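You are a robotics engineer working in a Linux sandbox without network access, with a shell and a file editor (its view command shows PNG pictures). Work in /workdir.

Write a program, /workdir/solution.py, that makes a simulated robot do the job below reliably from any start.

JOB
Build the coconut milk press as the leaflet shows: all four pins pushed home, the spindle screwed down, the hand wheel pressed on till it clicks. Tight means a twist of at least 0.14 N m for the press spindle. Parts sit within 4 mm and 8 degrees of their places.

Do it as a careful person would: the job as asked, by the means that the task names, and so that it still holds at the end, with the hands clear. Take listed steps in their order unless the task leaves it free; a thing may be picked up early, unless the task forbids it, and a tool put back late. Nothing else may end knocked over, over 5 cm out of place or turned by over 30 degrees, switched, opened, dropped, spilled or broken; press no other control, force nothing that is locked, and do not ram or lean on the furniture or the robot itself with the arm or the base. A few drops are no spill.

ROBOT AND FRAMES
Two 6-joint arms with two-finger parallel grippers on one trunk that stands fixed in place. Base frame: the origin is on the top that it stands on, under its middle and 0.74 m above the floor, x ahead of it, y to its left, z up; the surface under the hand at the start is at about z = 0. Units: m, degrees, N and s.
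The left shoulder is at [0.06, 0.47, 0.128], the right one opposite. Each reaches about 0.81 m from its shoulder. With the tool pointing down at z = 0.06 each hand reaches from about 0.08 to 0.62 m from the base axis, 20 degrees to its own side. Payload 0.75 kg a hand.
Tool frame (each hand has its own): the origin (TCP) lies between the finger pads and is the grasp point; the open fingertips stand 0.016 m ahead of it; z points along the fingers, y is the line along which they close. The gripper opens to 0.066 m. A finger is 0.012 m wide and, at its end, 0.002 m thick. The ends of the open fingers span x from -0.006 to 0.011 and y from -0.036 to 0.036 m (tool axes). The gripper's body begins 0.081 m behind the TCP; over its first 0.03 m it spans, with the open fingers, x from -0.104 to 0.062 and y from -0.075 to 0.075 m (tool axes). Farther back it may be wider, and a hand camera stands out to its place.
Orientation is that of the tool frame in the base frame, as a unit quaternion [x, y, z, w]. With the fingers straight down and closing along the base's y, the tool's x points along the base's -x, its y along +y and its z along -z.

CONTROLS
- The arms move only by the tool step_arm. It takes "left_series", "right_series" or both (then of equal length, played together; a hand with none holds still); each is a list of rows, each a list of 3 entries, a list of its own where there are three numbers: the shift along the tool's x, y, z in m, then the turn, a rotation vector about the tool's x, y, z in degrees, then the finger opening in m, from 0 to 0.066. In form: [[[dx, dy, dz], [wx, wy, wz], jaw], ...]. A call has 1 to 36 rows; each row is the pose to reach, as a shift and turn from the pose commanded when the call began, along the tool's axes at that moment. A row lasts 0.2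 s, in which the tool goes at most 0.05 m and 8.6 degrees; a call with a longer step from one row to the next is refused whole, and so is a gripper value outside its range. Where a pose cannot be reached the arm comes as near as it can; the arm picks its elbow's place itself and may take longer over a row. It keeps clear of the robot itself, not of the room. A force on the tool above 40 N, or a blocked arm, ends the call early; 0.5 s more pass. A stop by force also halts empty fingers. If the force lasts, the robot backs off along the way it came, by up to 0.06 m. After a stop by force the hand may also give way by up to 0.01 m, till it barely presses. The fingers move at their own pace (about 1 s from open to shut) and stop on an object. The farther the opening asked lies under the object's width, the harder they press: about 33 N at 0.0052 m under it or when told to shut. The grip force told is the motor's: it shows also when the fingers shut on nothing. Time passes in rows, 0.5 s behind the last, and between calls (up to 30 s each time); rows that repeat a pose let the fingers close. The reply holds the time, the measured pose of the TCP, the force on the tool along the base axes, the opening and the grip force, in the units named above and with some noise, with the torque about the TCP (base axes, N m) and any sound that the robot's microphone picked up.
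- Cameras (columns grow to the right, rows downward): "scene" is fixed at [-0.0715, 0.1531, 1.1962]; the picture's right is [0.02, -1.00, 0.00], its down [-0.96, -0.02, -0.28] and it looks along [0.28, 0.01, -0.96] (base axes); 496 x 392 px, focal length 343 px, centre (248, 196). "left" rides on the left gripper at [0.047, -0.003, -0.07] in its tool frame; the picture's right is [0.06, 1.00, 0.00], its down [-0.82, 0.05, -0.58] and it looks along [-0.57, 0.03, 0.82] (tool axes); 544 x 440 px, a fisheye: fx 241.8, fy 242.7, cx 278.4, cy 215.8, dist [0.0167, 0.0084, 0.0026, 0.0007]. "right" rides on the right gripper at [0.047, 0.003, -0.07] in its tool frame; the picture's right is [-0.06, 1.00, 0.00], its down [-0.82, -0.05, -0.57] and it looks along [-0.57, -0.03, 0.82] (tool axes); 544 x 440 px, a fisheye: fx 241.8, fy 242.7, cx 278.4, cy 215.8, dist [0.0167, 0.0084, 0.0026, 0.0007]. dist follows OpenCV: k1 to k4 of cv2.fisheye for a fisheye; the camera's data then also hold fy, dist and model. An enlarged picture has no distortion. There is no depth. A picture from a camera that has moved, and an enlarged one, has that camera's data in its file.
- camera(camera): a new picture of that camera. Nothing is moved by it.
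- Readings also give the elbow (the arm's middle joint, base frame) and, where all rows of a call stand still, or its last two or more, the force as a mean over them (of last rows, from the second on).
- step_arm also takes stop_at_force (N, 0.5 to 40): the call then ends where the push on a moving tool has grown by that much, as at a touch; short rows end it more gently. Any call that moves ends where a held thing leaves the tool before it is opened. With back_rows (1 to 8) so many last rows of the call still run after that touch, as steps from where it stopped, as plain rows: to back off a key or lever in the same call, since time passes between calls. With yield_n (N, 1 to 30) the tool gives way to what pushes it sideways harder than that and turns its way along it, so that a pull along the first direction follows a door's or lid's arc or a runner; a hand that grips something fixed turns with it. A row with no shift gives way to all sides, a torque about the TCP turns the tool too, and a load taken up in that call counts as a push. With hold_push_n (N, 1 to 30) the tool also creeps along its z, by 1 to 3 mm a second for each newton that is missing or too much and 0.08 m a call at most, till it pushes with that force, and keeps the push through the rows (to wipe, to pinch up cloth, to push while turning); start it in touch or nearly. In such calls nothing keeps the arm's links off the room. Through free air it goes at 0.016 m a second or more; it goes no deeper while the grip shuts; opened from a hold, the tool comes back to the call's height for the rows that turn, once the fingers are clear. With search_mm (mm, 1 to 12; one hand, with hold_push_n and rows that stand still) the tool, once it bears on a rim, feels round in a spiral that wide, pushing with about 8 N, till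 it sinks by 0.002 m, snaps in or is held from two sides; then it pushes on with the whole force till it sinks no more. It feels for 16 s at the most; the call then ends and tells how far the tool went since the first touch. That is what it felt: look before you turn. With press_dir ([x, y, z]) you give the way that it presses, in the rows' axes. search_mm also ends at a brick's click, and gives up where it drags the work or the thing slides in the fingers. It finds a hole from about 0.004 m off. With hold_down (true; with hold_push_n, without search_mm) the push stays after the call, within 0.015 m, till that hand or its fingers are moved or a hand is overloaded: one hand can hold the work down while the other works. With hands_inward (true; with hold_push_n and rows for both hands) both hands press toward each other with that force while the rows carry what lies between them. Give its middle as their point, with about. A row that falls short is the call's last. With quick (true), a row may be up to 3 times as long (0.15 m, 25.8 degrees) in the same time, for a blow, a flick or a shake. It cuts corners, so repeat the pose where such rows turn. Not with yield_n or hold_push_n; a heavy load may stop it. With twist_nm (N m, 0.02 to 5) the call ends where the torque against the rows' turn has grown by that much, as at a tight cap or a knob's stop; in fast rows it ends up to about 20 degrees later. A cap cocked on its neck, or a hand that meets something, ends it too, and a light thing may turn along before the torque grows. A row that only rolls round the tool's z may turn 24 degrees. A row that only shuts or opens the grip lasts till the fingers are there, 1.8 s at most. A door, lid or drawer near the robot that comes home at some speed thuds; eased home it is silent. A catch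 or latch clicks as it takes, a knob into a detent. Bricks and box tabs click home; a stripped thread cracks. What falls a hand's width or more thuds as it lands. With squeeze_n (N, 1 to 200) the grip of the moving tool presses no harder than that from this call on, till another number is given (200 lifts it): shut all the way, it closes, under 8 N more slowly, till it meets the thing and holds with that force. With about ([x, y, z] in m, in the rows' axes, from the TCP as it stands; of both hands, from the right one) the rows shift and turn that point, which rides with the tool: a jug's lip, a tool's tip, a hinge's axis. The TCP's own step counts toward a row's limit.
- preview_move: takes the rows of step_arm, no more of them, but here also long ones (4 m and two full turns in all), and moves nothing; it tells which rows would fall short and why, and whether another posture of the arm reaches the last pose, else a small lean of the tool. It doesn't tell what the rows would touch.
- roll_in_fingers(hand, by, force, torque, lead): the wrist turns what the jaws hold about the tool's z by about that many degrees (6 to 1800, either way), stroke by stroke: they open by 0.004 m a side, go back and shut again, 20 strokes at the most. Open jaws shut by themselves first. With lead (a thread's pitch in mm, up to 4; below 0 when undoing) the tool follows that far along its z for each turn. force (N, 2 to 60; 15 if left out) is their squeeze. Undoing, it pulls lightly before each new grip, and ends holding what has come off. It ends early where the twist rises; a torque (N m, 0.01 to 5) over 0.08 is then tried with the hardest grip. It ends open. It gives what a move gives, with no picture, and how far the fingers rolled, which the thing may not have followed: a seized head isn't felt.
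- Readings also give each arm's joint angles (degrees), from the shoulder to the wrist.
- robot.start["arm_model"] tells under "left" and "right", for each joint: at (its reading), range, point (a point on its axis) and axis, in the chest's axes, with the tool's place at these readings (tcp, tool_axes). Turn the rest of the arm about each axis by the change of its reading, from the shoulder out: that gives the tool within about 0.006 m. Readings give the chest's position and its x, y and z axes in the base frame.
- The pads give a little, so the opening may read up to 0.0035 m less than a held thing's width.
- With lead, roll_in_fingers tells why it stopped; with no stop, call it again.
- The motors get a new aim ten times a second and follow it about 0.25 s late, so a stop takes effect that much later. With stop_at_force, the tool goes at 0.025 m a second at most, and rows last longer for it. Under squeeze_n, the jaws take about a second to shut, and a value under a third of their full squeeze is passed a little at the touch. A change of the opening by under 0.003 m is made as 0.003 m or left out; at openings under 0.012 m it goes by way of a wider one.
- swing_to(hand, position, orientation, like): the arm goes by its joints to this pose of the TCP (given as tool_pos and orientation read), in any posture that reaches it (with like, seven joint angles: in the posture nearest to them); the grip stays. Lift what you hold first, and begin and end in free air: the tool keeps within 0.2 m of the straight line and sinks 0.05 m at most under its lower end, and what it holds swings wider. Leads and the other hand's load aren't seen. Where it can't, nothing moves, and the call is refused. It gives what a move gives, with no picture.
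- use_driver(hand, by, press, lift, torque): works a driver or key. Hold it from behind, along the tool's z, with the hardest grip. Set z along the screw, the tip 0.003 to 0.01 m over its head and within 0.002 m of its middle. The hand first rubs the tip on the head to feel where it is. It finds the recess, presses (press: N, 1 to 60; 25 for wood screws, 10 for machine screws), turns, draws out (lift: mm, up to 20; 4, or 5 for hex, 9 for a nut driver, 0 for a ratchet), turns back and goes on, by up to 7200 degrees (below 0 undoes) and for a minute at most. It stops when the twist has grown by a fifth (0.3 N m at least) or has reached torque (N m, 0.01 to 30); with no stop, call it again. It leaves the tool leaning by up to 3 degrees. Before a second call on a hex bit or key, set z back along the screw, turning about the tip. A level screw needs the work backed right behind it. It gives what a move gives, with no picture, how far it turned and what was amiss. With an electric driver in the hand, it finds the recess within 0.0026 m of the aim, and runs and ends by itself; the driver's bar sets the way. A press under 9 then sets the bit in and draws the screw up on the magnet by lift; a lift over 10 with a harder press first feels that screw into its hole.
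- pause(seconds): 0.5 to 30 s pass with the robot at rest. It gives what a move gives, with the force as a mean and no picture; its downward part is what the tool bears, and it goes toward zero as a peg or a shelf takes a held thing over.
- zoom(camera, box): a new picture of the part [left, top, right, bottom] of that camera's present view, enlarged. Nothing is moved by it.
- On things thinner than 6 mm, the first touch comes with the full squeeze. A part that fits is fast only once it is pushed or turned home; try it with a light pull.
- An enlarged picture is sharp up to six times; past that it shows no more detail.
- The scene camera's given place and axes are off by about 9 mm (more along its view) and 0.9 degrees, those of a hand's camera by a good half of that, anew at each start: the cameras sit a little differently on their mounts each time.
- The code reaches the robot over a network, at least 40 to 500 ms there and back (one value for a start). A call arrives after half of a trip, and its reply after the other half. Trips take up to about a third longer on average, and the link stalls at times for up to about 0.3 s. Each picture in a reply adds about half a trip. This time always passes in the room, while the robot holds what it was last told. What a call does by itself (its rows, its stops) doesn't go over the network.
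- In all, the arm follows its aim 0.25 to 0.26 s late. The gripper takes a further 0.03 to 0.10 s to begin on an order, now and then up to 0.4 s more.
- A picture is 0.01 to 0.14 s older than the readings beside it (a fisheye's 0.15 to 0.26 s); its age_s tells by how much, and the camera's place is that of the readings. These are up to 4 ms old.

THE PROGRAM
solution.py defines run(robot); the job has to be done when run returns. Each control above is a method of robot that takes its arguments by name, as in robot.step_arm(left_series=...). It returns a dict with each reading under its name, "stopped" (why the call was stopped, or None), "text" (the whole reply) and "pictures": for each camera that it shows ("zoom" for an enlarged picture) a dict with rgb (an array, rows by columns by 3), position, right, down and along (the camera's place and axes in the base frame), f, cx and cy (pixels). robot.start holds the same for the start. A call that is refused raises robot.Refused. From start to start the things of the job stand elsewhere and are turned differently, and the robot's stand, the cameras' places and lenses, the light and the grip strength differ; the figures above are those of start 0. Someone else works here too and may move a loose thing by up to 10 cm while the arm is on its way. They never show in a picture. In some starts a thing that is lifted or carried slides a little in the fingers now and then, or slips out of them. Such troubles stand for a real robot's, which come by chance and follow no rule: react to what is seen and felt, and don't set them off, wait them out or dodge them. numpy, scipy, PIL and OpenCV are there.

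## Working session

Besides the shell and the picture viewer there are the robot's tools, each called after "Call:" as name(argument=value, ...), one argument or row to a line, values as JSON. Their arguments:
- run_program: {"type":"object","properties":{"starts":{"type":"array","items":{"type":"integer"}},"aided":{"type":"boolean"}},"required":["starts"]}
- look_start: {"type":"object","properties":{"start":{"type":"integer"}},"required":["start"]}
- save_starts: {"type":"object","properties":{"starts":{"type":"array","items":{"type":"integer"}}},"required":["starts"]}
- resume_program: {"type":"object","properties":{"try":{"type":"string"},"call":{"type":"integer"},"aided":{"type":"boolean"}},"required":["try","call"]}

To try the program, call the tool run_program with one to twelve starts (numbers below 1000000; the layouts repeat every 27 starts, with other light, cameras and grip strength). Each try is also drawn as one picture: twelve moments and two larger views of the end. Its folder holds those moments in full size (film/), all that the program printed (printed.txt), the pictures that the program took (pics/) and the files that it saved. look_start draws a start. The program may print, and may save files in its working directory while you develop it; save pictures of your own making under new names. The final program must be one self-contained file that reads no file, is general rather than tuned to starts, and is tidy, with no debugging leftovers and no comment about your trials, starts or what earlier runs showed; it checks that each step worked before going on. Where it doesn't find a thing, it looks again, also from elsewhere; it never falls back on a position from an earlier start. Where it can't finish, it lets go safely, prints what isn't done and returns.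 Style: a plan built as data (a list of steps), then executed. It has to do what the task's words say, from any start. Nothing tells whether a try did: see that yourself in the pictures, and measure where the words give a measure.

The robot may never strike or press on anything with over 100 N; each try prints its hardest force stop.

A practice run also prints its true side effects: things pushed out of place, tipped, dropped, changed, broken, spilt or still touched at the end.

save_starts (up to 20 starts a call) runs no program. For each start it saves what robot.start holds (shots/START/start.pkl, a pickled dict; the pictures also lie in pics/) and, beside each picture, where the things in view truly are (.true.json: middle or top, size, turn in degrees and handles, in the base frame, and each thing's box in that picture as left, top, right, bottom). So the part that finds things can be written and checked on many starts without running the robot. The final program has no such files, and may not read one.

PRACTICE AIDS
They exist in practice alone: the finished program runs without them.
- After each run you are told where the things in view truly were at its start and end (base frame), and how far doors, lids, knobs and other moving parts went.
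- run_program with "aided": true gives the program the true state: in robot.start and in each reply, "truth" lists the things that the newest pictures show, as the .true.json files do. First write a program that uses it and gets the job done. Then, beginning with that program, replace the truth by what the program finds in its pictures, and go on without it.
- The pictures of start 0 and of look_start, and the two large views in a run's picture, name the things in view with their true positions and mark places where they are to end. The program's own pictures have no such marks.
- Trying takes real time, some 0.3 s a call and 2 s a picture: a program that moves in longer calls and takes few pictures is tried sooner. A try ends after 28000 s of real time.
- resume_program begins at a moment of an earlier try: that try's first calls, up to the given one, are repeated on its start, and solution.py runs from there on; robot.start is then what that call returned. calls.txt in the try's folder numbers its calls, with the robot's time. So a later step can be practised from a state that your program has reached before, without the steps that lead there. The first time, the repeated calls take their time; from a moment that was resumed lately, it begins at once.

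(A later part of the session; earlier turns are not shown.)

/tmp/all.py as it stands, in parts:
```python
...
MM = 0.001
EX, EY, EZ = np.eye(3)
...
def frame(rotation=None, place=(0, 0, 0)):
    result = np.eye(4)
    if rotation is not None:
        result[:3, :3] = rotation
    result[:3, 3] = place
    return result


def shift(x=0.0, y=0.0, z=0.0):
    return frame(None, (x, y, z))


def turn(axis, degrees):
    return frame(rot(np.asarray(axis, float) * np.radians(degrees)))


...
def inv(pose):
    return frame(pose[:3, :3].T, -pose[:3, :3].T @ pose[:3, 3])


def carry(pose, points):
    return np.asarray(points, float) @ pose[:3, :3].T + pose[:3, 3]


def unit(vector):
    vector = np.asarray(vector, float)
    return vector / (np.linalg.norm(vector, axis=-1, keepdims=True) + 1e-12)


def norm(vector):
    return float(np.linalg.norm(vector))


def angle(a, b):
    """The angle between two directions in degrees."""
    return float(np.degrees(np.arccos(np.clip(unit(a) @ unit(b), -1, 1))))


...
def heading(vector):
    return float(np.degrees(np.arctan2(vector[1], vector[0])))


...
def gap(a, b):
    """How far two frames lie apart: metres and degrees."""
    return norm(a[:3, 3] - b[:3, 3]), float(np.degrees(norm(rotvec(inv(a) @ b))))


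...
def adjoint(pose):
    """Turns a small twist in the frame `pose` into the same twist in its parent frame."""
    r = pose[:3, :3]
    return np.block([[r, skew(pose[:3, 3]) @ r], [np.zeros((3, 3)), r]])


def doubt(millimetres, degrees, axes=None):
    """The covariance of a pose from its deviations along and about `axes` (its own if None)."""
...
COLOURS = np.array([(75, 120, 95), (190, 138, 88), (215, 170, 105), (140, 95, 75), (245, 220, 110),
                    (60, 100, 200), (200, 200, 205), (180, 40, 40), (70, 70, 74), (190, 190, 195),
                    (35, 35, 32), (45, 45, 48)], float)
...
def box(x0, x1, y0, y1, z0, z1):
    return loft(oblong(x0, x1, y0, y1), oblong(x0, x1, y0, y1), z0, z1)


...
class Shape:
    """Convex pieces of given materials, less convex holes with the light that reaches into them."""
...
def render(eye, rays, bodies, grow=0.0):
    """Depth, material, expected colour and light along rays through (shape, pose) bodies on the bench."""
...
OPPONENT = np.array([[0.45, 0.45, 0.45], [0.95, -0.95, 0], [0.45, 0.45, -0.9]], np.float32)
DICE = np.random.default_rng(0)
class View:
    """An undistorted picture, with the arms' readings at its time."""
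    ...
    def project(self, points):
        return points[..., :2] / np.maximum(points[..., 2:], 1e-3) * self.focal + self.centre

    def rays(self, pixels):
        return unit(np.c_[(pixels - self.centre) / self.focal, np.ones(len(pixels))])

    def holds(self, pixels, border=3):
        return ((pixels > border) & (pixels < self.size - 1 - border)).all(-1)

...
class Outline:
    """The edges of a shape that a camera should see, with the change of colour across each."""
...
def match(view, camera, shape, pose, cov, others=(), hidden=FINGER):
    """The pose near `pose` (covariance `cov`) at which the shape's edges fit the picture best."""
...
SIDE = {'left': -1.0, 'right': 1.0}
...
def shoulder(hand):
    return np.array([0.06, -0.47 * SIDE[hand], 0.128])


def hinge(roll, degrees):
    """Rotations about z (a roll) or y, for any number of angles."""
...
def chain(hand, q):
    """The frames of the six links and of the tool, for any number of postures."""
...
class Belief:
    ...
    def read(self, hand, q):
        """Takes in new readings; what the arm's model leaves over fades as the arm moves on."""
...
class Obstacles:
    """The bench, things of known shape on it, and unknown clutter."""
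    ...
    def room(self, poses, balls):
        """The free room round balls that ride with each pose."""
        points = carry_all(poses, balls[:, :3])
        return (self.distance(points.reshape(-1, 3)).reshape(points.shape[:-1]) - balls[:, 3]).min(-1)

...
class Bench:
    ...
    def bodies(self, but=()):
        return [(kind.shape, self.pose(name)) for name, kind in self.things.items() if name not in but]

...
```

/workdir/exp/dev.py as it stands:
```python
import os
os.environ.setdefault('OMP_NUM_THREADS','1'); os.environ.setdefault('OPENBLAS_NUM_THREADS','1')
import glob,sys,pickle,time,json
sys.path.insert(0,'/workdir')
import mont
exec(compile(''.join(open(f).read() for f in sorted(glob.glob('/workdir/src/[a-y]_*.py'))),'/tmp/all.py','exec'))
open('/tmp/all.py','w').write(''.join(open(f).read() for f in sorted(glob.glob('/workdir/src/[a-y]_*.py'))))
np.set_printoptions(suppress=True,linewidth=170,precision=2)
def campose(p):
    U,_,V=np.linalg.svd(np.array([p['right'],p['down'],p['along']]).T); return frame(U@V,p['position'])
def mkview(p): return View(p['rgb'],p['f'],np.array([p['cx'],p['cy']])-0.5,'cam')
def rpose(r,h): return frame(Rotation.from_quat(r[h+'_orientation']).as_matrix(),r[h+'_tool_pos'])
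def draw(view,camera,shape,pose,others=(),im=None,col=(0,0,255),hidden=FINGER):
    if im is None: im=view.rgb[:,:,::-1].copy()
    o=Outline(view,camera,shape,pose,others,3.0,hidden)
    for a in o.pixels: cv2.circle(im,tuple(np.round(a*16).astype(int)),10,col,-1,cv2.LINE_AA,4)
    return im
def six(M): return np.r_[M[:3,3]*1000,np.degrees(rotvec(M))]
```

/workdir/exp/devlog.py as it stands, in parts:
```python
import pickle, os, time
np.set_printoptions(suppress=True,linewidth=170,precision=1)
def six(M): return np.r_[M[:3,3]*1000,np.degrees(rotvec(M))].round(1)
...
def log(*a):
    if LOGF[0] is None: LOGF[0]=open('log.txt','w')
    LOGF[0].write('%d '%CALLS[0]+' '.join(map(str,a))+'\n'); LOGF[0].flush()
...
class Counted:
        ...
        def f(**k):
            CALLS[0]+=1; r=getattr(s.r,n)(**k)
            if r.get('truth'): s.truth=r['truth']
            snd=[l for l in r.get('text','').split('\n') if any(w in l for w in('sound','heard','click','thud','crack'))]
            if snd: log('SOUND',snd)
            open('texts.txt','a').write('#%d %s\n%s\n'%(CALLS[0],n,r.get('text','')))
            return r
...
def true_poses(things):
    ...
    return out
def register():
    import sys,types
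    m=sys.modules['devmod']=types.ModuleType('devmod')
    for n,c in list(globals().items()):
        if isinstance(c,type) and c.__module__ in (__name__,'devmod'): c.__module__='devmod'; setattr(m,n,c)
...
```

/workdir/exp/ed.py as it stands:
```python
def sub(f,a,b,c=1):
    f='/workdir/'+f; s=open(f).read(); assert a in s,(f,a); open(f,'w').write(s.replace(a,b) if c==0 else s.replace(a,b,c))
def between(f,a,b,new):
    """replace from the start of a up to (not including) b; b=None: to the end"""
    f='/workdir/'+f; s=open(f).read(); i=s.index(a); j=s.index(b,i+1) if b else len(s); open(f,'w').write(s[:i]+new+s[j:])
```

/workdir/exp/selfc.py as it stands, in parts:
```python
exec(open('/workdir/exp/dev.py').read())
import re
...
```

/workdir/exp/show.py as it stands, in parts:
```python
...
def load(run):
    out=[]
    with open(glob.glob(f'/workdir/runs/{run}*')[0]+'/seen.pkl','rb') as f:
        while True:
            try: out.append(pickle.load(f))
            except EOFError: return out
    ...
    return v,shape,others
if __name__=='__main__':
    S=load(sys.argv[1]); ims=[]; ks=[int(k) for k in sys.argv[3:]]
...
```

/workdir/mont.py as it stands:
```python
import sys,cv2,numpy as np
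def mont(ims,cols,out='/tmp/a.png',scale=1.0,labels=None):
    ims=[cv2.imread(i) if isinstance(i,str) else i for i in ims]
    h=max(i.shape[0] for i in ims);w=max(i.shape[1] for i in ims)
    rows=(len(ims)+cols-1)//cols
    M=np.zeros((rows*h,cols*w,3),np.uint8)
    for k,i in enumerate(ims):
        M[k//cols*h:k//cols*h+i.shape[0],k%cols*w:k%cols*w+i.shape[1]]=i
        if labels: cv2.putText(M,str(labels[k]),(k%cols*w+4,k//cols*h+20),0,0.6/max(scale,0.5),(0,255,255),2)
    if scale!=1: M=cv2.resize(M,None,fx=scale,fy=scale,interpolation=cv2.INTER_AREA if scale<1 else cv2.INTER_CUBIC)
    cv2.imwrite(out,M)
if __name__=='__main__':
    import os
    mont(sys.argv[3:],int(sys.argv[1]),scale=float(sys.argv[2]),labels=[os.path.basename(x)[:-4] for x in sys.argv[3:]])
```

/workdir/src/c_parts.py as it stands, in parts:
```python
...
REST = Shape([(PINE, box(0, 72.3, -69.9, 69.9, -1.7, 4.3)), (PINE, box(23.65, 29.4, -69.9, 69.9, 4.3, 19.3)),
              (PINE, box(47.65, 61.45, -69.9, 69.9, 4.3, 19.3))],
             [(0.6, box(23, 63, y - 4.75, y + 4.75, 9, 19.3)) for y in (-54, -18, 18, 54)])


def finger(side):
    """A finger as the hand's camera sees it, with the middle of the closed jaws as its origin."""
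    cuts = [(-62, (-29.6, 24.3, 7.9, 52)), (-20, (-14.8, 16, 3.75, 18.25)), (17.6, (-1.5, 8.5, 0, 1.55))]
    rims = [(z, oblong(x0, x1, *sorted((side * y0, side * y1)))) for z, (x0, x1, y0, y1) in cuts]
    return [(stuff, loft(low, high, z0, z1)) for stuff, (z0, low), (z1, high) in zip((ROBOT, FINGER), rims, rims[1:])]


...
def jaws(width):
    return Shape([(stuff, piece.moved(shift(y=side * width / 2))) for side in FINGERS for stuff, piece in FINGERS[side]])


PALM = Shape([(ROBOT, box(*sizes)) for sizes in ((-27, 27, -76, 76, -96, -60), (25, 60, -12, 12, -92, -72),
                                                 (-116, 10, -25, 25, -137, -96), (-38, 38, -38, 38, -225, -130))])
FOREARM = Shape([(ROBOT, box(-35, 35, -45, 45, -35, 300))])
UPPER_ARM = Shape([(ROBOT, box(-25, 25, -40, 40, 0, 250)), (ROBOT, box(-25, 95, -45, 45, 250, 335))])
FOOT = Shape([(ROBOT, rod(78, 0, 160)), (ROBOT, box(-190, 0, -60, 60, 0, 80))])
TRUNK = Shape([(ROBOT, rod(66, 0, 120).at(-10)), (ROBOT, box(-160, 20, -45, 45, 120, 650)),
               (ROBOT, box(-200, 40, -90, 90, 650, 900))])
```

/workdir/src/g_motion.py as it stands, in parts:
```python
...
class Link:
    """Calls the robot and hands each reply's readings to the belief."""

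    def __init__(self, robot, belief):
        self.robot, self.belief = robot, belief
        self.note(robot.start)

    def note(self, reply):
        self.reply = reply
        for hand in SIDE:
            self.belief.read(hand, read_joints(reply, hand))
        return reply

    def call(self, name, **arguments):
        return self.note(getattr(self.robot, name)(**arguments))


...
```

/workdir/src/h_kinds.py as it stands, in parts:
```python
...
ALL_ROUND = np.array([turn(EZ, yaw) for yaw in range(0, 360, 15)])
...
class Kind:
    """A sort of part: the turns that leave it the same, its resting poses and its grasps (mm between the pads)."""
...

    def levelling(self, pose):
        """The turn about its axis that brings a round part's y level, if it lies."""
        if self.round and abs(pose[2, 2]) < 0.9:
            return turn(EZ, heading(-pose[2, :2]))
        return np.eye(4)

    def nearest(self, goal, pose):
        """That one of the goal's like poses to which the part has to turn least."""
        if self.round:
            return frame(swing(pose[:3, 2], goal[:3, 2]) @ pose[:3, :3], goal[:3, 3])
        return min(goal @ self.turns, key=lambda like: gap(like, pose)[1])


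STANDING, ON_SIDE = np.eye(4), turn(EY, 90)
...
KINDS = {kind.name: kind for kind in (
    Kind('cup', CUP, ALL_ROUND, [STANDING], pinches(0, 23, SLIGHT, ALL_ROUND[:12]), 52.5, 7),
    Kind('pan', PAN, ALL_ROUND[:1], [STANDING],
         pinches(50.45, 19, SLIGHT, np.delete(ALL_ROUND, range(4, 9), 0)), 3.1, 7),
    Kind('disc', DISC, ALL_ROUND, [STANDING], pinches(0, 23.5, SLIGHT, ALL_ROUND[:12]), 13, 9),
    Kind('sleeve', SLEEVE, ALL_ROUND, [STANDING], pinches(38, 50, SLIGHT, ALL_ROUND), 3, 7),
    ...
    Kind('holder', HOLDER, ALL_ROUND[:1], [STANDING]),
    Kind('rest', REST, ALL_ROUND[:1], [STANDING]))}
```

View /tmp/a.png

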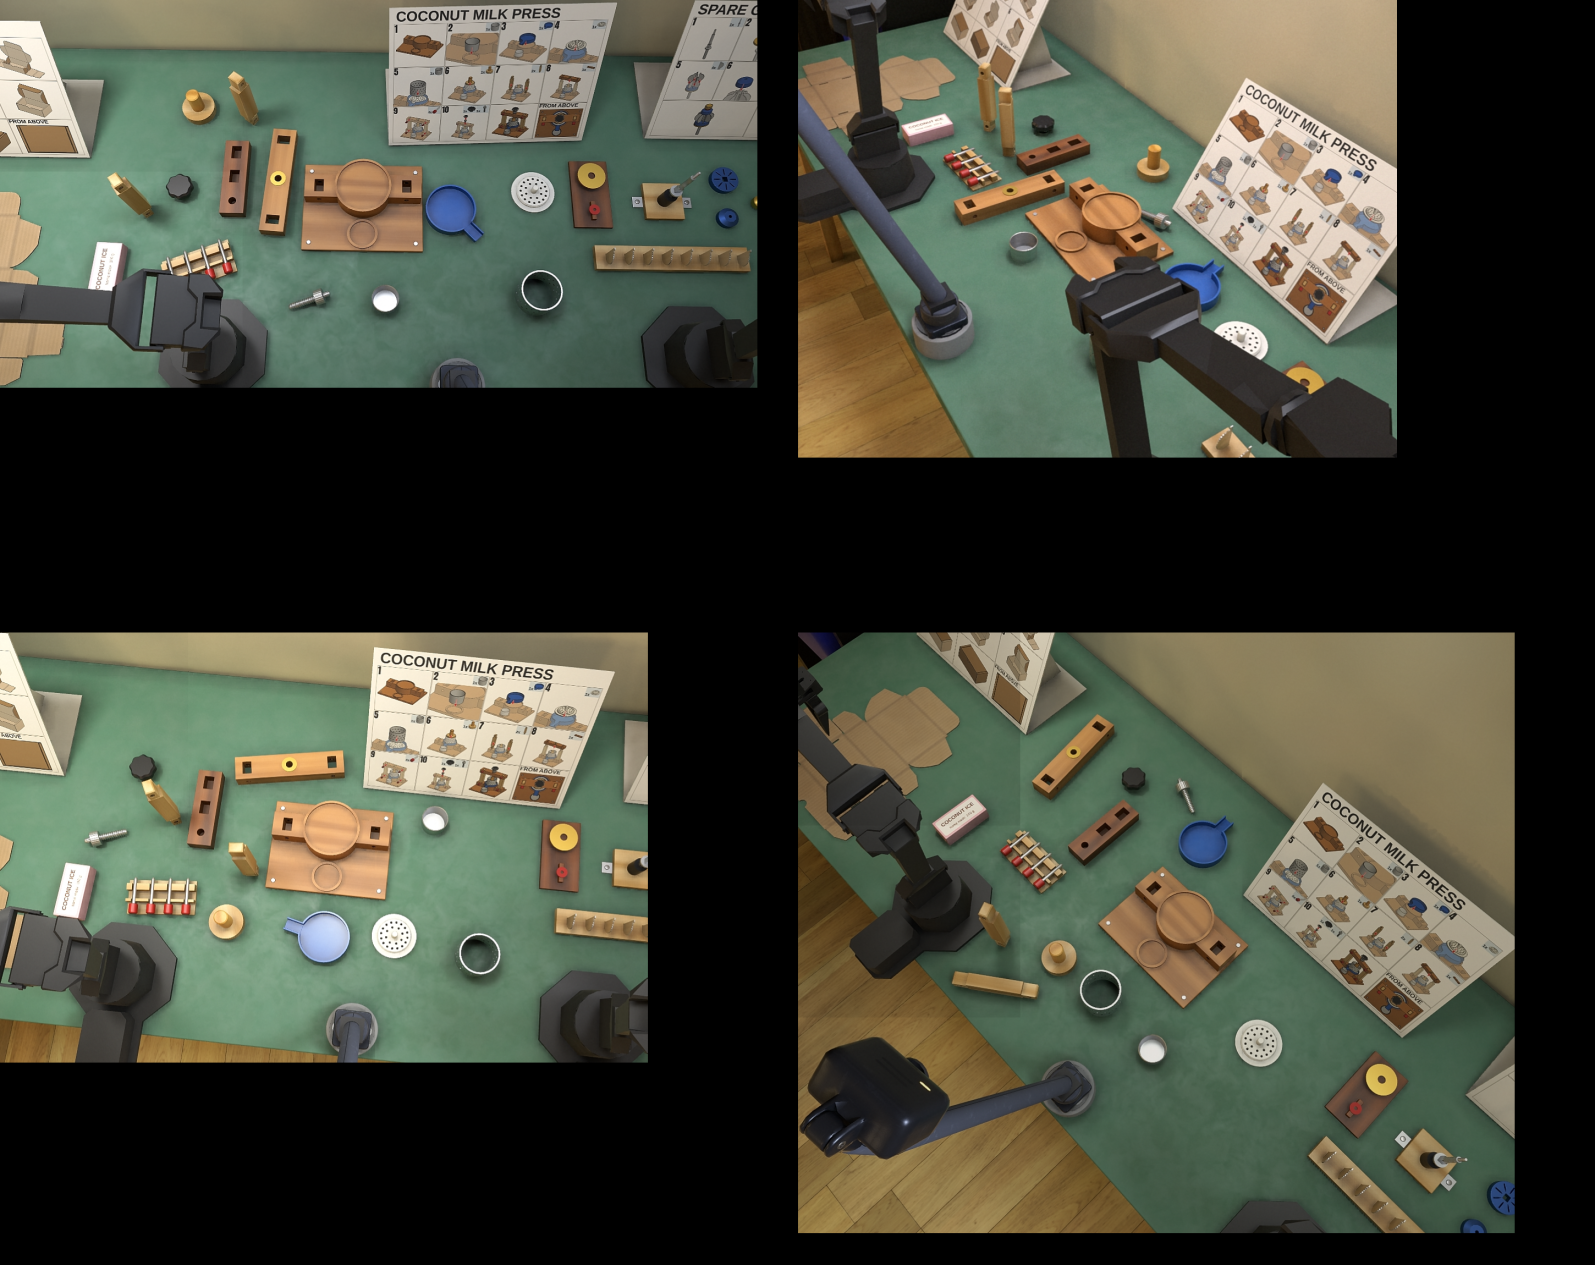

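```bash
cd /workdir; cat > src/i_find.py <<'E'


# ---------------------------------------------------------------- finding things anywhere on the bench

NEAR_CORNER, FAR_CORNER = np.array([-0.02, -0.56]), np.array([0.74, 0.8])


def bench_grid(step):
    x, y = np.meshgrid(*[np.arange(a, b, step) for a, b in zip(NEAR_CORNER, FAR_CORNER)], indexing='ij')
    return np.stack([x, y, 0 * x], -1)


def hue(rgb):
    return np.log((rgb[..., ::2] + 6) / (rgb[..., 1:2] + 6))


def bare_bench(view):
    """The pixels that show the bench's own colour, in light or shade."""
    smooth = cv2.GaussianBlur(view.rgb.astype(np.float32), (0, 0), 1.5)
    hues, usual = hue(smooth), hue(COLOURS[TABLE])
    for reach in (0.3, 0.15):
        alike = hues[::4, ::4][np.linalg.norm(hues[::4, ::4] - usual, axis=2) < reach]
        usual = np.median(alike, axis=0) if len(alike) else usual
    paleness = (hues - usual) @ -usual / (usual @ usual)
    aside = (hues - usual) @ unit(usual[::-1] * (1, -1))
    return (paleness > -0.9) & (paleness < 0.55) & (np.abs(aside) < 0.15)


class Stencil:
    """A resting shape's outline from one direction, as points on the shape."""

    made = {}

    def __init__(self, shape, rest, height, bearing, detail):
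        camera = frame(None, carry(rest, shape.middle)) @ turn(EZ, bearing) @ turn(EY, -90 - height) @ shift(z=-1.0)
        view = View(np.zeros((2, 2, 3), np.uint8), 1 / detail, (200, 200), None)
        view.size = np.array([400, 400])
        outline = Outline(view, camera, shape, rest, [], 3.0)
        odds = np.cumsum(outline.weight) / outline.weight.sum()
        i = np.searchsorted(odds, (np.arange(72) * 0.618 + 0.3) % 1)
        across = np.c_[outline.normals[i], np.zeros(72)] @ camera[:3, :3].T
        self.points, self.tangents = carry(rest, outline.points[i]), np.cross(across, camera[:3, 2])
        self.change, self.trust = outline.change[i] * outline.trust[i, None], outline.trust[i]

    @classmethod
    def of(cls, kind, rest, sight, detail):
        height, bearing = 8 * round((90 - angle(sight, EZ)) / 8), 15 * round(heading(sight) / 15) % kind.period(rest)
        key = kind.name, id(rest), height, bearing, round(np.log2(detail))
        if key not in cls.made:
            cls.made[key] = cls(kind.shape, rest, height, bearing, detail)
        return cls.made[key]


class Finder:
    """Searches one picture for resting things, leaving out what known bodies cover."""

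    def __init__(self, view, camera, bodies):
        self.view, self.camera, self.bodies = view, camera, []
        self.bare, self.covered = bare_bench(view), (view.rgb.max(2) == 0).astype(np.uint8)
        self.scaled = {}
        for body in bodies:
            self.cover(*body)

    def pixels(self, points):
        return self.view.project(carry(inv(self.camera), points))

    def cover(self, shape, pose, mask=True):
        self.bodies.append((shape, pose))
        for piece in shape.pieces if mask else ():
            pixels = self.pixels(carry(pose, np.vstack([piece.low, piece.high])))
            if (carry(inv(self.camera) @ pose, piece.middle)[2] > 0.02):
                cv2.fillConvexPoly(self.covered, cv2.convexHull(np.clip(pixels, -1e5, 1e5).astype(np.int32)), 1)

    def features(self, scale):
        """For each pixel of a smaller picture: the colour's slopes, the edge's slant, and whether it is open to view."""
        if scale not in self.scaled:
            small = cv2.resize(self.view.rgb, None, fx=scale, fy=scale, interpolation=cv2.INTER_AREA)
            image = cv2.GaussianBlur(small.astype(np.float32), (0, 0), 0.7) @ OPPONENT.T
            slopes = np.concatenate([cv2.Sobel(image, -1, *order, scale=0.125) for order in ((1, 0), (0, 1))], 2)
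            slopes /= np.sqrt((slopes ** 2).sum(2, keepdims=True) + 25)
            u, v = slopes[..., :3], slopes[..., 3:]
            self.scaled[scale] = np.dstack([slopes, (u * u - v * v).sum(2), 2 * (u * v).sum(2), np.ones_like(u[..., 0])])
        features = self.scaled[scale]
        hidden = cv2.resize(cv2.dilate(self.covered, np.ones((5, 5))), features.shape[1::-1], interpolation=cv2.INTER_NEAREST)
        features = features * (1 - hidden[..., None])
        features[[0, -1]], features[:, [0, -1]] = 0, 0
        return features

    def scores(self, features, scale, stencil, yaw, places):
        """How well the stencil fits at each of some neighbouring places."""
        spin, back = hinge(True, yaw), inv(self.camera)
        points, places = carry(back @ spin, stencil.points), places @ back[:3, :3].T
        middle = points + places.mean(0)
        way = unit(self.view.project(middle + 1e-5 * stencil.tangents @ (back @ spin)[:3, :3].T) - self.view.project(middle))
        nx, ny, plain = -way[:, 1:], way[:, :1], 1 - 0.6 * stencil.trust[:, None]
        weights = np.c_[stencil.change * nx * 0.6, stencil.change * ny * 0.6, plain * (nx ** 2 - ny ** 2), plain * 2 * nx * ny]
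        result, hopeful = np.zeros(len(places)), np.arange(len(places))
        for count in (18, len(points)):
            pixels = (self.view.project(places[hopeful, None] + points[:count]) + 0.5) * scale
            u, v = np.clip(pixels, 0, np.array(features.shape[1::-1]) - 1).astype(int).transpose(2, 0, 1)
            there = features[v, u]
            result[hopeful] = (np.einsum('hnk,nk->h', there[..., :8], weights[:count])
                               / np.maximum(there[..., 8].sum(1), 0.7 * count))
            hopeful = hopeful[result[hopeful] > 0.15]
        return result

    def guesses(self, kind, rest, count):
        """The best-fitting poses of a kind of thing that rests in one way."""
        eye, size = self.camera[:3, 3], kind.shape.radius
        detail = eye[2] / max(-self.camera[2, 2], 0.7) / self.view.focal
        scale = 2.0 ** min(np.round(2 * np.log2(detail / np.clip(size / 28, 1.5 * MM, 6 * MM))) / 2, 0)
        features, detail = self.features(scale), detail / scale
        places = bench_grid(1.6 * detail).reshape(-1, 3)
        pixels = self.pixels(places + carry(rest, kind.shape.middle))
        inside = self.view.holds(pixels)
        busy = cv2.blur((~self.bare & (self.covered == 0)).astype(np.float32), (int(1.4 * size / detail / scale),) * 2)
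        places = places[inside][busy[tuple(pixels[inside].astype(int).T[::-1])] > 0.1]
        cells = np.floor(places[:, :2] / (0.15 * eye[2] + 0.02)) @ (1, 100)
        found = []
        for group in [places[cells == cell] for cell in np.unique(cells)]:
            period = kind.period(rest)
            for yaw in np.linspace(0, period, int(np.ceil(period / np.degrees(3 * detail / size))), endpoint=False):
                stencil = Stencil.of(kind, rest, (eye - group.mean(0)) @ hinge(True, yaw)[:3, :3], detail)
                scores = self.scores(features, scale, stencil, yaw, group)
                found += [(scores[i], group[i], yaw) for i in np.argsort(-scores)[:6] if scores[i] > 0.2]
        poses, obstacles = [], Obstacles(self.bodies, floor=-1.0)
        for score, place, yaw in sorted(found, key=lambda guess: -guess[0])[:600]:
            pose = frame(None, place) @ turn(EZ, yaw) @ rest
            if len(poses) < count and not any(kind.alike(pose, other) for _, other in poses):
                poses += [(score, pose)] * bool(obstacles.room(pose, kind.skin) > -0.012)
        return poses, detail

    def find(self, kind, rests, count=4):
        """Matches of the kind of thing, the best first."""
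        matches = []
        for rest in rests:
            guesses, detail = self.guesses(kind, rest, count)
            for score, pose in guesses:
                if score > 0.6 * guesses[0][0]:
                    prior = kind.resting_doubt(pose, 1.5 * detail / MM, np.degrees(2.5 * detail / kind.shape.radius))
                    found = match(self.view, self.camera, kind.shape, pose, prior + doubt(0.7, 0.3), self.bodies)
                    found.score = score
                    matches.append(found)
        return sorted(matches, key=lambda found: -found.quality - found.score)
E
python3 - <<'E'
exec(open('/workdir/exp/ed.py').read())
sub('src/h_kinds.py','''    def levelling(self, pose):''','''    def period(self, pose):
        """The least turn about the upright after which it looks the same in this pose; 1 if every turn will do."""
        if self.round:
            return 1 if abs(pose[2, 2]) > 0.99 else 360
        return 360 // sum((pose @ like @ inv(pose))[2, 2] > 0.99 for like in self.turns)

    def alike(self, pose, other):
        there = self.nearest(other, pose)
        return gap(pose, there)[1] < 25 and norm(carry(pose, self.shape.middle) - carry(there, self.shape.middle)) < 0.014

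    def resting_doubt(self, pose, millimetres, degrees):
        """The covariance of a pose that is unsure only in how it is shifted and turned on the bench."""
        link = adjoint(inv(pose) @ frame(None, carry(pose, self.shape.middle)))
        degrees = 0.01 if self.period(pose) == 1 else degrees
        return link @ doubt(np.array([millimetres, millimetres, 0.3]), np.array([0.1, 0.1, degrees])) @ link.T

    def levelling(self, pose):''')
sub('src/h_kinds.py',"""    Kind('rest', REST, ALL_ROUND[:1], [STANDING]))}""","""    Kind('rest', REST, ALL_ROUND[:1], [STANDING]),
    Kind('leaflet', LEAFLET, ALL_ROUND[:1], [turn(EY, 26)]))}
KINDS['pin'].rests.insert(0, shift(-38 * MM, 0, 14 * MM) @ ON_SIDE)""")
sub('src/c_parts.py',"\n\ndef finger(side):","\nLEAFLET = Shape([(WHITE, box(0, 2, -210, 210, 0, 297))])\n\n\ndef finger(side):")
sub('src/c_parts.py',"for y in (-54, -18, 18, 54)])\n\nLEAFLET","for y in (-54, -18, 18, 54)])\nLEAFLET")
E
cat > exp/fd.py <<'E'
exec(open('/workdir/exp/dev.py').read())
exec(open('/workdir/exp/devlog.py').read().split('def register')[0].split('TRUE=')[0].replace('np.set_print','#')+'TRUE='+open('/workdir/exp/devlog.py').read().split('def register')[0].split('TRUE=',1)[1])
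def robot_bodies(readings):
    B=[(TRUNK,np.eye(4))]+[(FOOT,frame(None,shoulder(h)*(1,1,0))) for h in SIDE]
    for h in SIDE:
        F=chain(h,readings[h]); B+=[(jaws(0.066),F[6]),(PALM,F[6]),(FOREARM,F[2]),(UPPER_ARM,F[1])]
    return B
def test(path,verbose=True):
    d=pickle.load(open(path,'rb')); v=View(d['rgb'],d['f'],d['c'],'scene'); cam=d['cam']
    T=true_poses(d['truth']); F=Finder(v,cam,robot_bodies(d['readings'])); im=d['rgb'][:,:,::-1].copy(); line=''
    for name,n,nr in [('base',1,1),('leaflet',1,1),('holder',1,1),('beam',1,1),('upright',2,3),('pan',1,1),('disc',1,1),('plunger',1,1),('rest',1,1),('pin',4,1),('wheel',1,1),('sleeve',1,1),('cup',1,1),('spindle',1,1)]:
        t=time.time(); K=KINDS[name]; M=F.find(K,K.rests[:nr],3+n); took=[]
        line+='\n  %-8s %.1fs'%(name,time.time()-t)
        for m in M:
            mid=carry(m.pose,K.shape.middle); e=min([norm((carry(P,K.shape.middle)-mid)[:2]) for k,P in T if k==name]+[0.999])
            ok=len(took)<n and m.quality>=K.least and all(norm(mid-o)>0.02 for o in took)
            line+=' %s%.2f/%.2f@%d'%('*' if ok else '',m.score,m.quality,e*1000)
            if ok: took.append(mid); draw(v,cam,K.shape,m.pose,F.bodies,im); F.cover(K.shape,m.pose,name!='rest')
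    if verbose: print(path,line)
    im[F.bare]=im[F.bare]*0.6+np.array([100,0,0])
    return im
if __name__=='__main__':
    ims=[]
    for s in sys.argv[1:]:
        r=test(glob.glob(f'/workdir/runs/{s}/pano.pkl')[0])[:1100,:1400]; im=np.zeros((1100,1400,3),np.uint8); im[:r.shape[0],:r.shape[1]]=r; ims.append(im)
    mont.mont(ims,2,scale=0.55)
E
python3 exp/fd.py 027_start0 027_start7 027_start10 027_start15
```

```text
/workdir/runs/027_start0/pano.pkl 
  base     2.3s *0.58/0.43@999 0.48/0.45@999 0.39/0.43@999 0.45/0.29@999
  leaflet  2.0s 0.84/0.28@999 0.91/0.15@999 0.86/0.15@999 0.88/0.13@999
  holder   2.4s *0.73/0.66@999 0.59/0.52@999 0.51/0.52@999
  beam     0.9s *0.71/0.70@29
  upright  4.4s *0.59/0.79@34 0.51/0.44@39 0.55/0.32@37 *0.49/0.35@22 0.50/0.29@36 0.38/0.39@313 0.40/0.36@312 0.32/0.38@180 0.38/0.22@44 0.36/0.23@936 0.36/0.22@204 0.28/0.25@532 0.28/0.24@938 0.28/0.22@210 0.28/0.16@190
  pan      4.1s *0.75/0.64@26 0.69/0.54@27 0.66/0.51@32 0.66/0.51@22
  disc     0.3s *0.55/0.82@27
  plunger  0.2s *0.50/0.60@35
  rest     2.1s *0.33/0.53@999 0.31/0.49@999 0.26/0.33@999 0.26/0.22@999
  pin      4.4s *0.50/0.49@319 *0.53/0.44@736 0.45/0.44@737 *0.43/0.43@749 *0.40/0.37@210 0.40/0.34@663 0.41/0.30@577
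  wheel    0.8s *0.44/0.66@31 0.37/0.25@241 0.39/0.19@99 0.37/0.16@401
  sleeve   0.3s 0.26/0.26@346 0.28/0.22@352 0.26/0.23@419 0.25/0.20@969
  cup      0.2s *0.81/0.38@24 0.49/0.53@736 0.58/0.23@487
  spindle  4.8s *0.39/0.45@194 0.38/0.36@177 0.40/0.32@675 0.39/0.27@165
/workdir/runs/027_start7/pano.pkl 
  base     2.1s *0.63/0.74@999 0.41/0.40@999
  leaflet  2.4s *0.79/0.55@999 0.68/0.29@999 0.62/0.27@999 0.63/0.23@999
  holder   2.4s *0.82/0.74@999 0.76/0.61@999 0.58/0.52@999 0.54/0.51@999
  beam     1.2s *0.62/0.77@26 0.51/0.49@75 0.50/0.49@47 0.44/0.48@101
  upright  4.2s *0.71/0.76@33 0.59/0.77@32 *0.55/0.41@42 0.56/0.37@75 0.57/0.35@91 0.50/0.32@62 0.51/0.28@49 0.49/0.25@11 0.42/0.27@88 0.43/0.19@80 0.41/0.19@91 0.42/0.17@685 0.41/0.17@50 0.36/0.19@20 0.36/0.15@36
  pan      1.7s 0.35/0.18@782 0.37/0.16@805 0.39/0.13@784 0.35/0.13@773
  disc     0.3s 0.33/0.12@131 0.32/0.13@85 0.33/0.12@108 0.32/0.08@96
  plunger  0.2s 0.32/0.14@603 0.27/0.18@257 0.30/0.10@620 0.30/0.08@599
  rest     2.0s *0.34/0.39@999 0.34/0.25@999 0.35/0.23@999 0.31/0.26@999
  pin      4.6s *0.52/0.56@10 *0.52/0.52@29 *0.41/0.55@19 *0.43/0.52@14 0.42/0.42@67 0.45/0.29@64 0.42/0.27@431
  wheel    0.7s 0.43/0.14@456 0.36/0.18@471 0.35/0.13@615 0.36/0.09@240
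  sleeve   0.3s 0.51/0.13@292 0.49/0.14@290 0.48/0.15@993 0.45/0.09@996
  cup      0.3s 0.49/0.14@355 0.47/0.12@348 0.47/0.13@514 0.47/0.12@333
  spindle  5.2s *0.55/0.53@25 0.38/0.31@179 0.38/0.21@597 0.37/0.21@369
/workdir/runs/027_start10/pano.pkl 
  base     1.4s *0.66/0.63@999 0.44/0.64@999 0.43/0.63@999 0.48/0.31@999
  leaflet  1.7s 0.89/0.31@999 0.93/0.20@999 0.90/0.15@999 0.91/0.00@999
  holder   2.6s *0.80/0.85@999 0.65/0.64@999 0.52/0.53@999 0.50/0.55@999
  beam     1.0s *0.56/0.80@15 0.46/0.52@745 0.42/0.51@744 0.35/0.45@779
  upright  4.3s *0.53/0.73@13 *0.44/0.40@21 0.43/0.36@16 0.48/0.31@22 0.35/0.39@718 0.44/0.27@9 0.42/0.25@10 0.36/0.29@481 0.37/0.27@253 0.34/0.27@255 0.32/0.27@279 0.33/0.26@25 0.32/0.26@271 0.39/0.17@64 0.32/0.25@615
  pan      4.3s *0.48/0.64@12 0.41/0.61@33 0.40/0.60@40 0.37/0.42@31
  disc     0.4s *0.75/0.87@9 0.47/0.23@183
  plunger  0.2s *0.65/0.70@13
  rest     2.0s *0.44/0.56@999 0.36/0.34@999 0.39/0.30@999 0.35/0.26@999
  pin      5.2s *0.53/0.57@374 *0.55/0.48@16 *0.46/0.55@124 *0.52/0.49@15 0.50/0.50@15 0.48/0.45@16 0.52/0.39@147
  wheel    0.7s *0.38/0.71@18 0.37/0.29@967 0.37/0.29@634 0.38/0.25@999
  sleeve   0.3s *0.40/0.76@8 0.36/0.20@611 0.30/0.18@289 0.28/0.17@15
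  cup      0.3s *0.76/0.62@11 0.66/0.24@266 0.47/0.26@545
  spindle  5.8s *0.58/0.45@19 0.44/0.42@138 0.38/0.35@128 0.40/0.27@176
/workdir/runs/027_start15/pano.pkl 
  base     1.5s *0.69/0.68@999 0.59/0.68@999 0.49/0.30@999 0.44/0.30@999
  leaflet  1.9s 0.92/0.17@999 0.93/0.13@999 0.85/0.15@999 0.83/0.16@999
  holder   2.4s *0.78/0.93@999 0.68/0.75@999 0.50/0.45@999 0.47/0.47@999
  beam     0.9s *0.69/0.87@15 0.47/0.43@999
  upright  4.3s *0.31/0.49@14 *0.31/0.35@780 0.36/0.30@294 0.33/0.33@754 0.37/0.24@217 0.36/0.24@979 0.36/0.21@995 0.36/0.19@279 0.31/0.22@271 0.31/0.22@273 0.32/0.17@347 0.34/0.15@180 0.34/0.14@338 0.33/0.14@40 0.33/0.13@286
  pan      4.0s *0.74/0.82@19 0.62/0.67@27 0.62/0.66@26 0.62/0.64@27
  disc     0.4s *0.74/0.86@21 0.66/0.23@321
  plunger  0.2s *0.65/0.74@14
  rest     1.9s *0.39/0.56@999 0.38/0.33@999 0.43/0.26@999 0.37/0.28@999
  pin      4.3s *0.57/0.59@11 *0.57/0.53@11 *0.57/0.54@11 *0.55/0.53@13 0.47/0.50@718 0.51/0.42@357 0.48/0.28@173
  wheel    0.8s *0.35/0.77@18 0.35/0.23@617 0.36/0.21@873 0.36/0.17@352
  sleeve   0.2s *0.73/0.75@16
  cup      0.2s *0.89/0.47@18 0.65/0.27@436
  spindle  4.4s *0.37/0.51@495 0.37/0.49@502 0.42/0.38@18 0.38/0.36@381
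```

View /tmp/a.png

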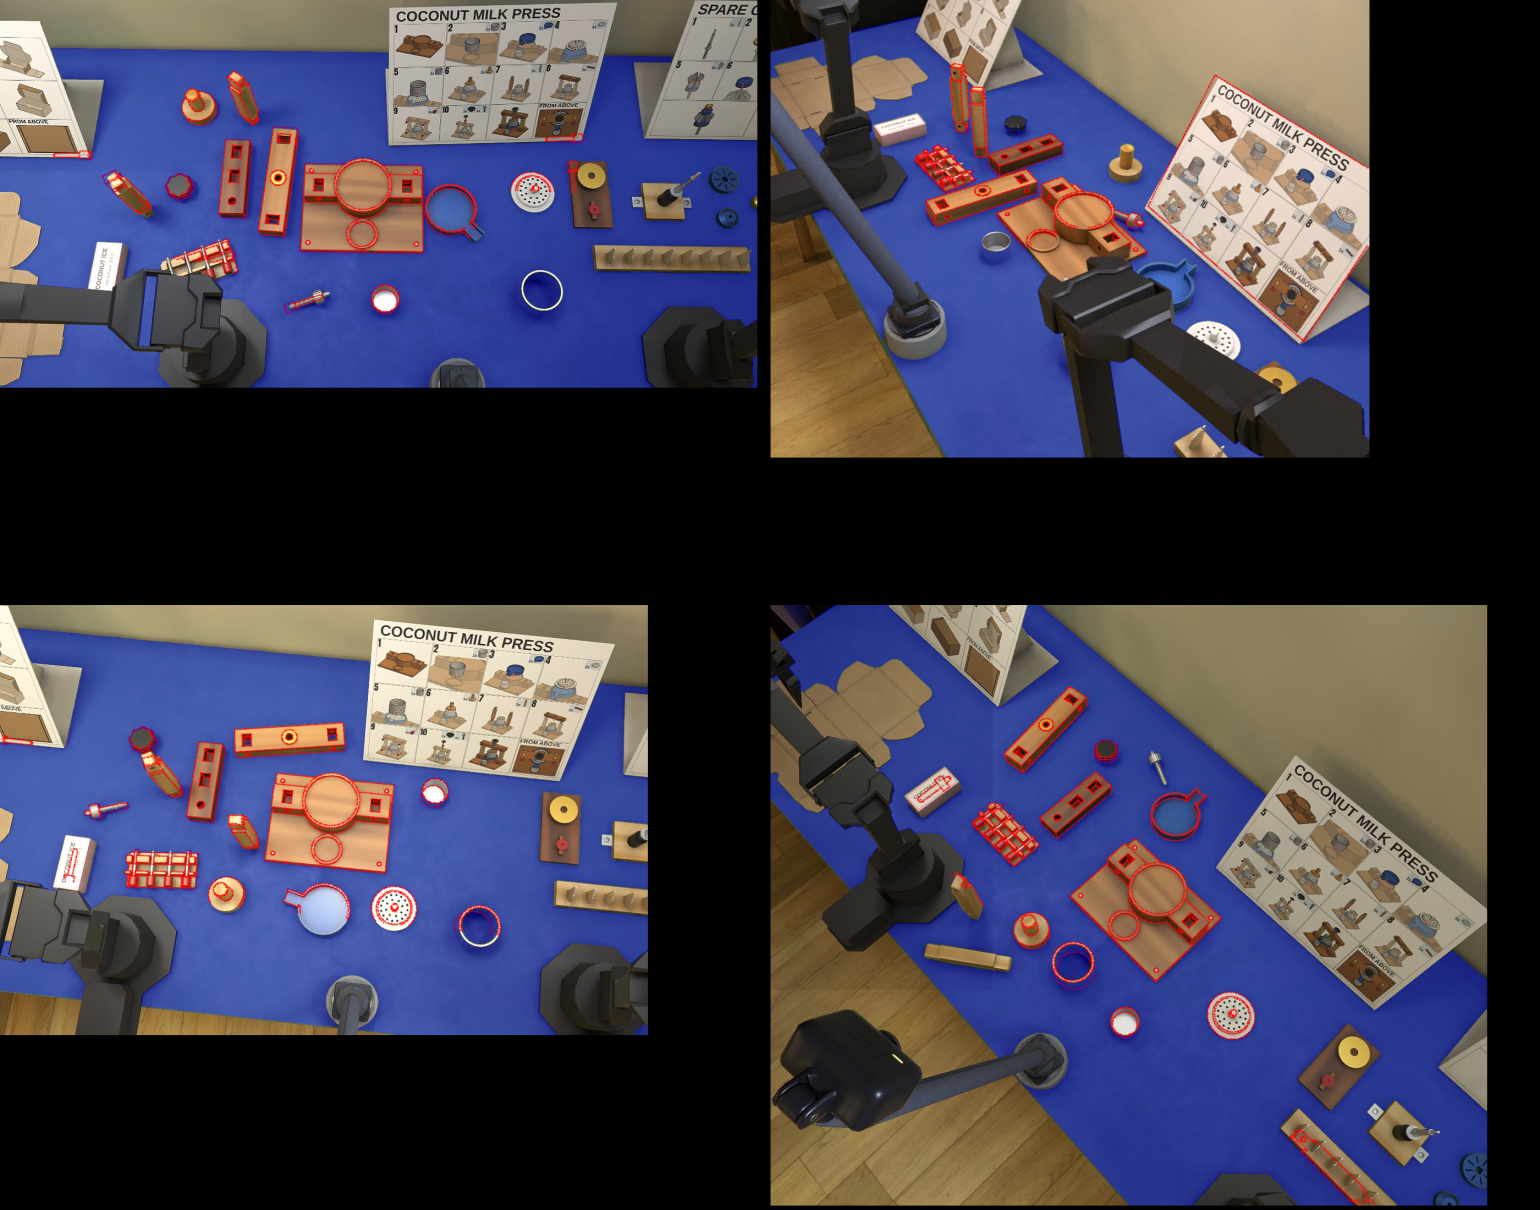

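```bash
cd /workdir; cat > /tmp/t.py <<'E'
exec(open('/workdir/exp/fd.py').read().split("if __name__")[0])
names='TABLE WOOD PINE TEAK BRASS BLUE WHITE RED BLACK STEEL'.split(); S={}
for s in (0,4,7,10,15,18):
    d=pickle.load(open(f'/workdir/runs/027_start{s}/pano.pkl','rb')); v=View(d['rgb'],d['f'],d['c'],'scene'); cam=d['cam']
    F=Finder(v,cam,robot_bodies(d['readings'])); sm=cv2.GaussianBlur(v.rgb.astype(np.float32),(0,0),1.5)
    tab=np.median(sm[F.bare],axis=0); print(s,tab,hue(tab))
    B=[]; off=None
    m=F.find(KINDS['beam'],KINDS['beam'].rests)[0]; T=true_poses(d['truth']); off=(m.pose[:3,3]-[P for k,P in T if k=='beam'][0][:3,3])*(1,1,0)
    for n in('base','holder'): B.append((KINDS[n].shape,F.find(KINDS[n],KINDS[n].rests)[0].pose))
    for k,P in T:
        if k in('spindle',): continue
        P=frame(None,off)@P; m=match(v,cam,KINDS[k].shape,P,KINDS[k].resting_doubt(P,5,3)+doubt(1,.3),F.bodies)
        if m.quality>0.45: B.append((KINDS[k].shape,m.pose))
    px=np.stack(np.meshgrid(np.arange(0,v.size[0],2),np.arange(0,v.size[1],2)),-1); 
    _,mat,_,lit=render(cam[:3,3],v.rays(px.reshape(-1,2))@cam[:3,:3].T,B+F.bodies); mat=mat.reshape(px.shape[:2])
    for i,n in enumerate(names):
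        mask=ndimage.binary_erosion(mat==i) if i else F.bare[::2,::2]
        if mask.sum()>5:
            c=sm[::2,::2][mask]; f=np.c_[hue(c)-hue(tab)+hue(COLOURS[TABLE]),np.log(c.mean(1)/tab.mean())]
            S.setdefault(n,[]).append(f[DICE.integers(len(f),size=500)])
for i,n in enumerate(names):
    if n in S: print(n,hue(COLOURS[i]),*np.percentile(np.vstack(S[n]),(5,50,95),axis=0).T)
E
python3 /tmp/t.py
```

```text
0 [ 83.87 113.37  97.83] [-0.28 -0.14]
4 [ 93.8  132.61 111.85] [-0.33 -0.16]
7 [ 96.45 128.19 107.82] [-0.27 -0.16]
10 [110.79 146.1  116.91] [-0.26 -0.21]
15 [72.05 96.38 76.71] [-0.27 -0.21]
18 [ 98.42 130.27 104.27] [-0.27 -0.21]
TABLE [-0.44 -0.22] [-0.48 -0.44 -0.38] [-0.26 -0.22 -0.19] [-0.36  0.    0.17]
WOOD [ 0.31 -0.43] [-0.13  0.13  0.27] [-0.65 -0.4  -0.24] [-0.7   0.25  0.41]
PINE [ 0.23 -0.46] [-0.06  0.05  0.16] [-0.76 -0.52 -0.32] [-0.39  0.06  0.6 ]
TEAK [ 0.37 -0.22] [0.06 0.18 0.36] [-0.59 -0.34 -0.21] [-1.49 -0.13  0.21]
BRASS [ 0.1  -0.67] [-0.08 -0.    0.07] [-0.77 -0.7  -0.64] [0.22 0.5  0.68]
BLUE [-0.47  0.66] [-0.82 -0.55 -0.25] [0.12 0.44 0.67] [-0.74  0.07  0.55]
WHITE [0.   0.02] [-0.18 -0.16 -0.12] [-0.11 -0.08 -0.02] [0.38 0.69 0.83]
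RED [1.4 0. ] [0.44 0.73 1.  ] [-0.37 -0.14 -0.06] [-0.74 -0.09  0.3 ]
BLACK [0.   0.05] [-0.3  -0.15 -0.11] [-0.25 -0.09 -0.05] [-1.46 -0.72  0.03]
STEEL [0.   0.03] [-0.43 -0.17 -0.06] [-0.24 -0.11 -0.01] [-0.53  0.28  0.83]
```

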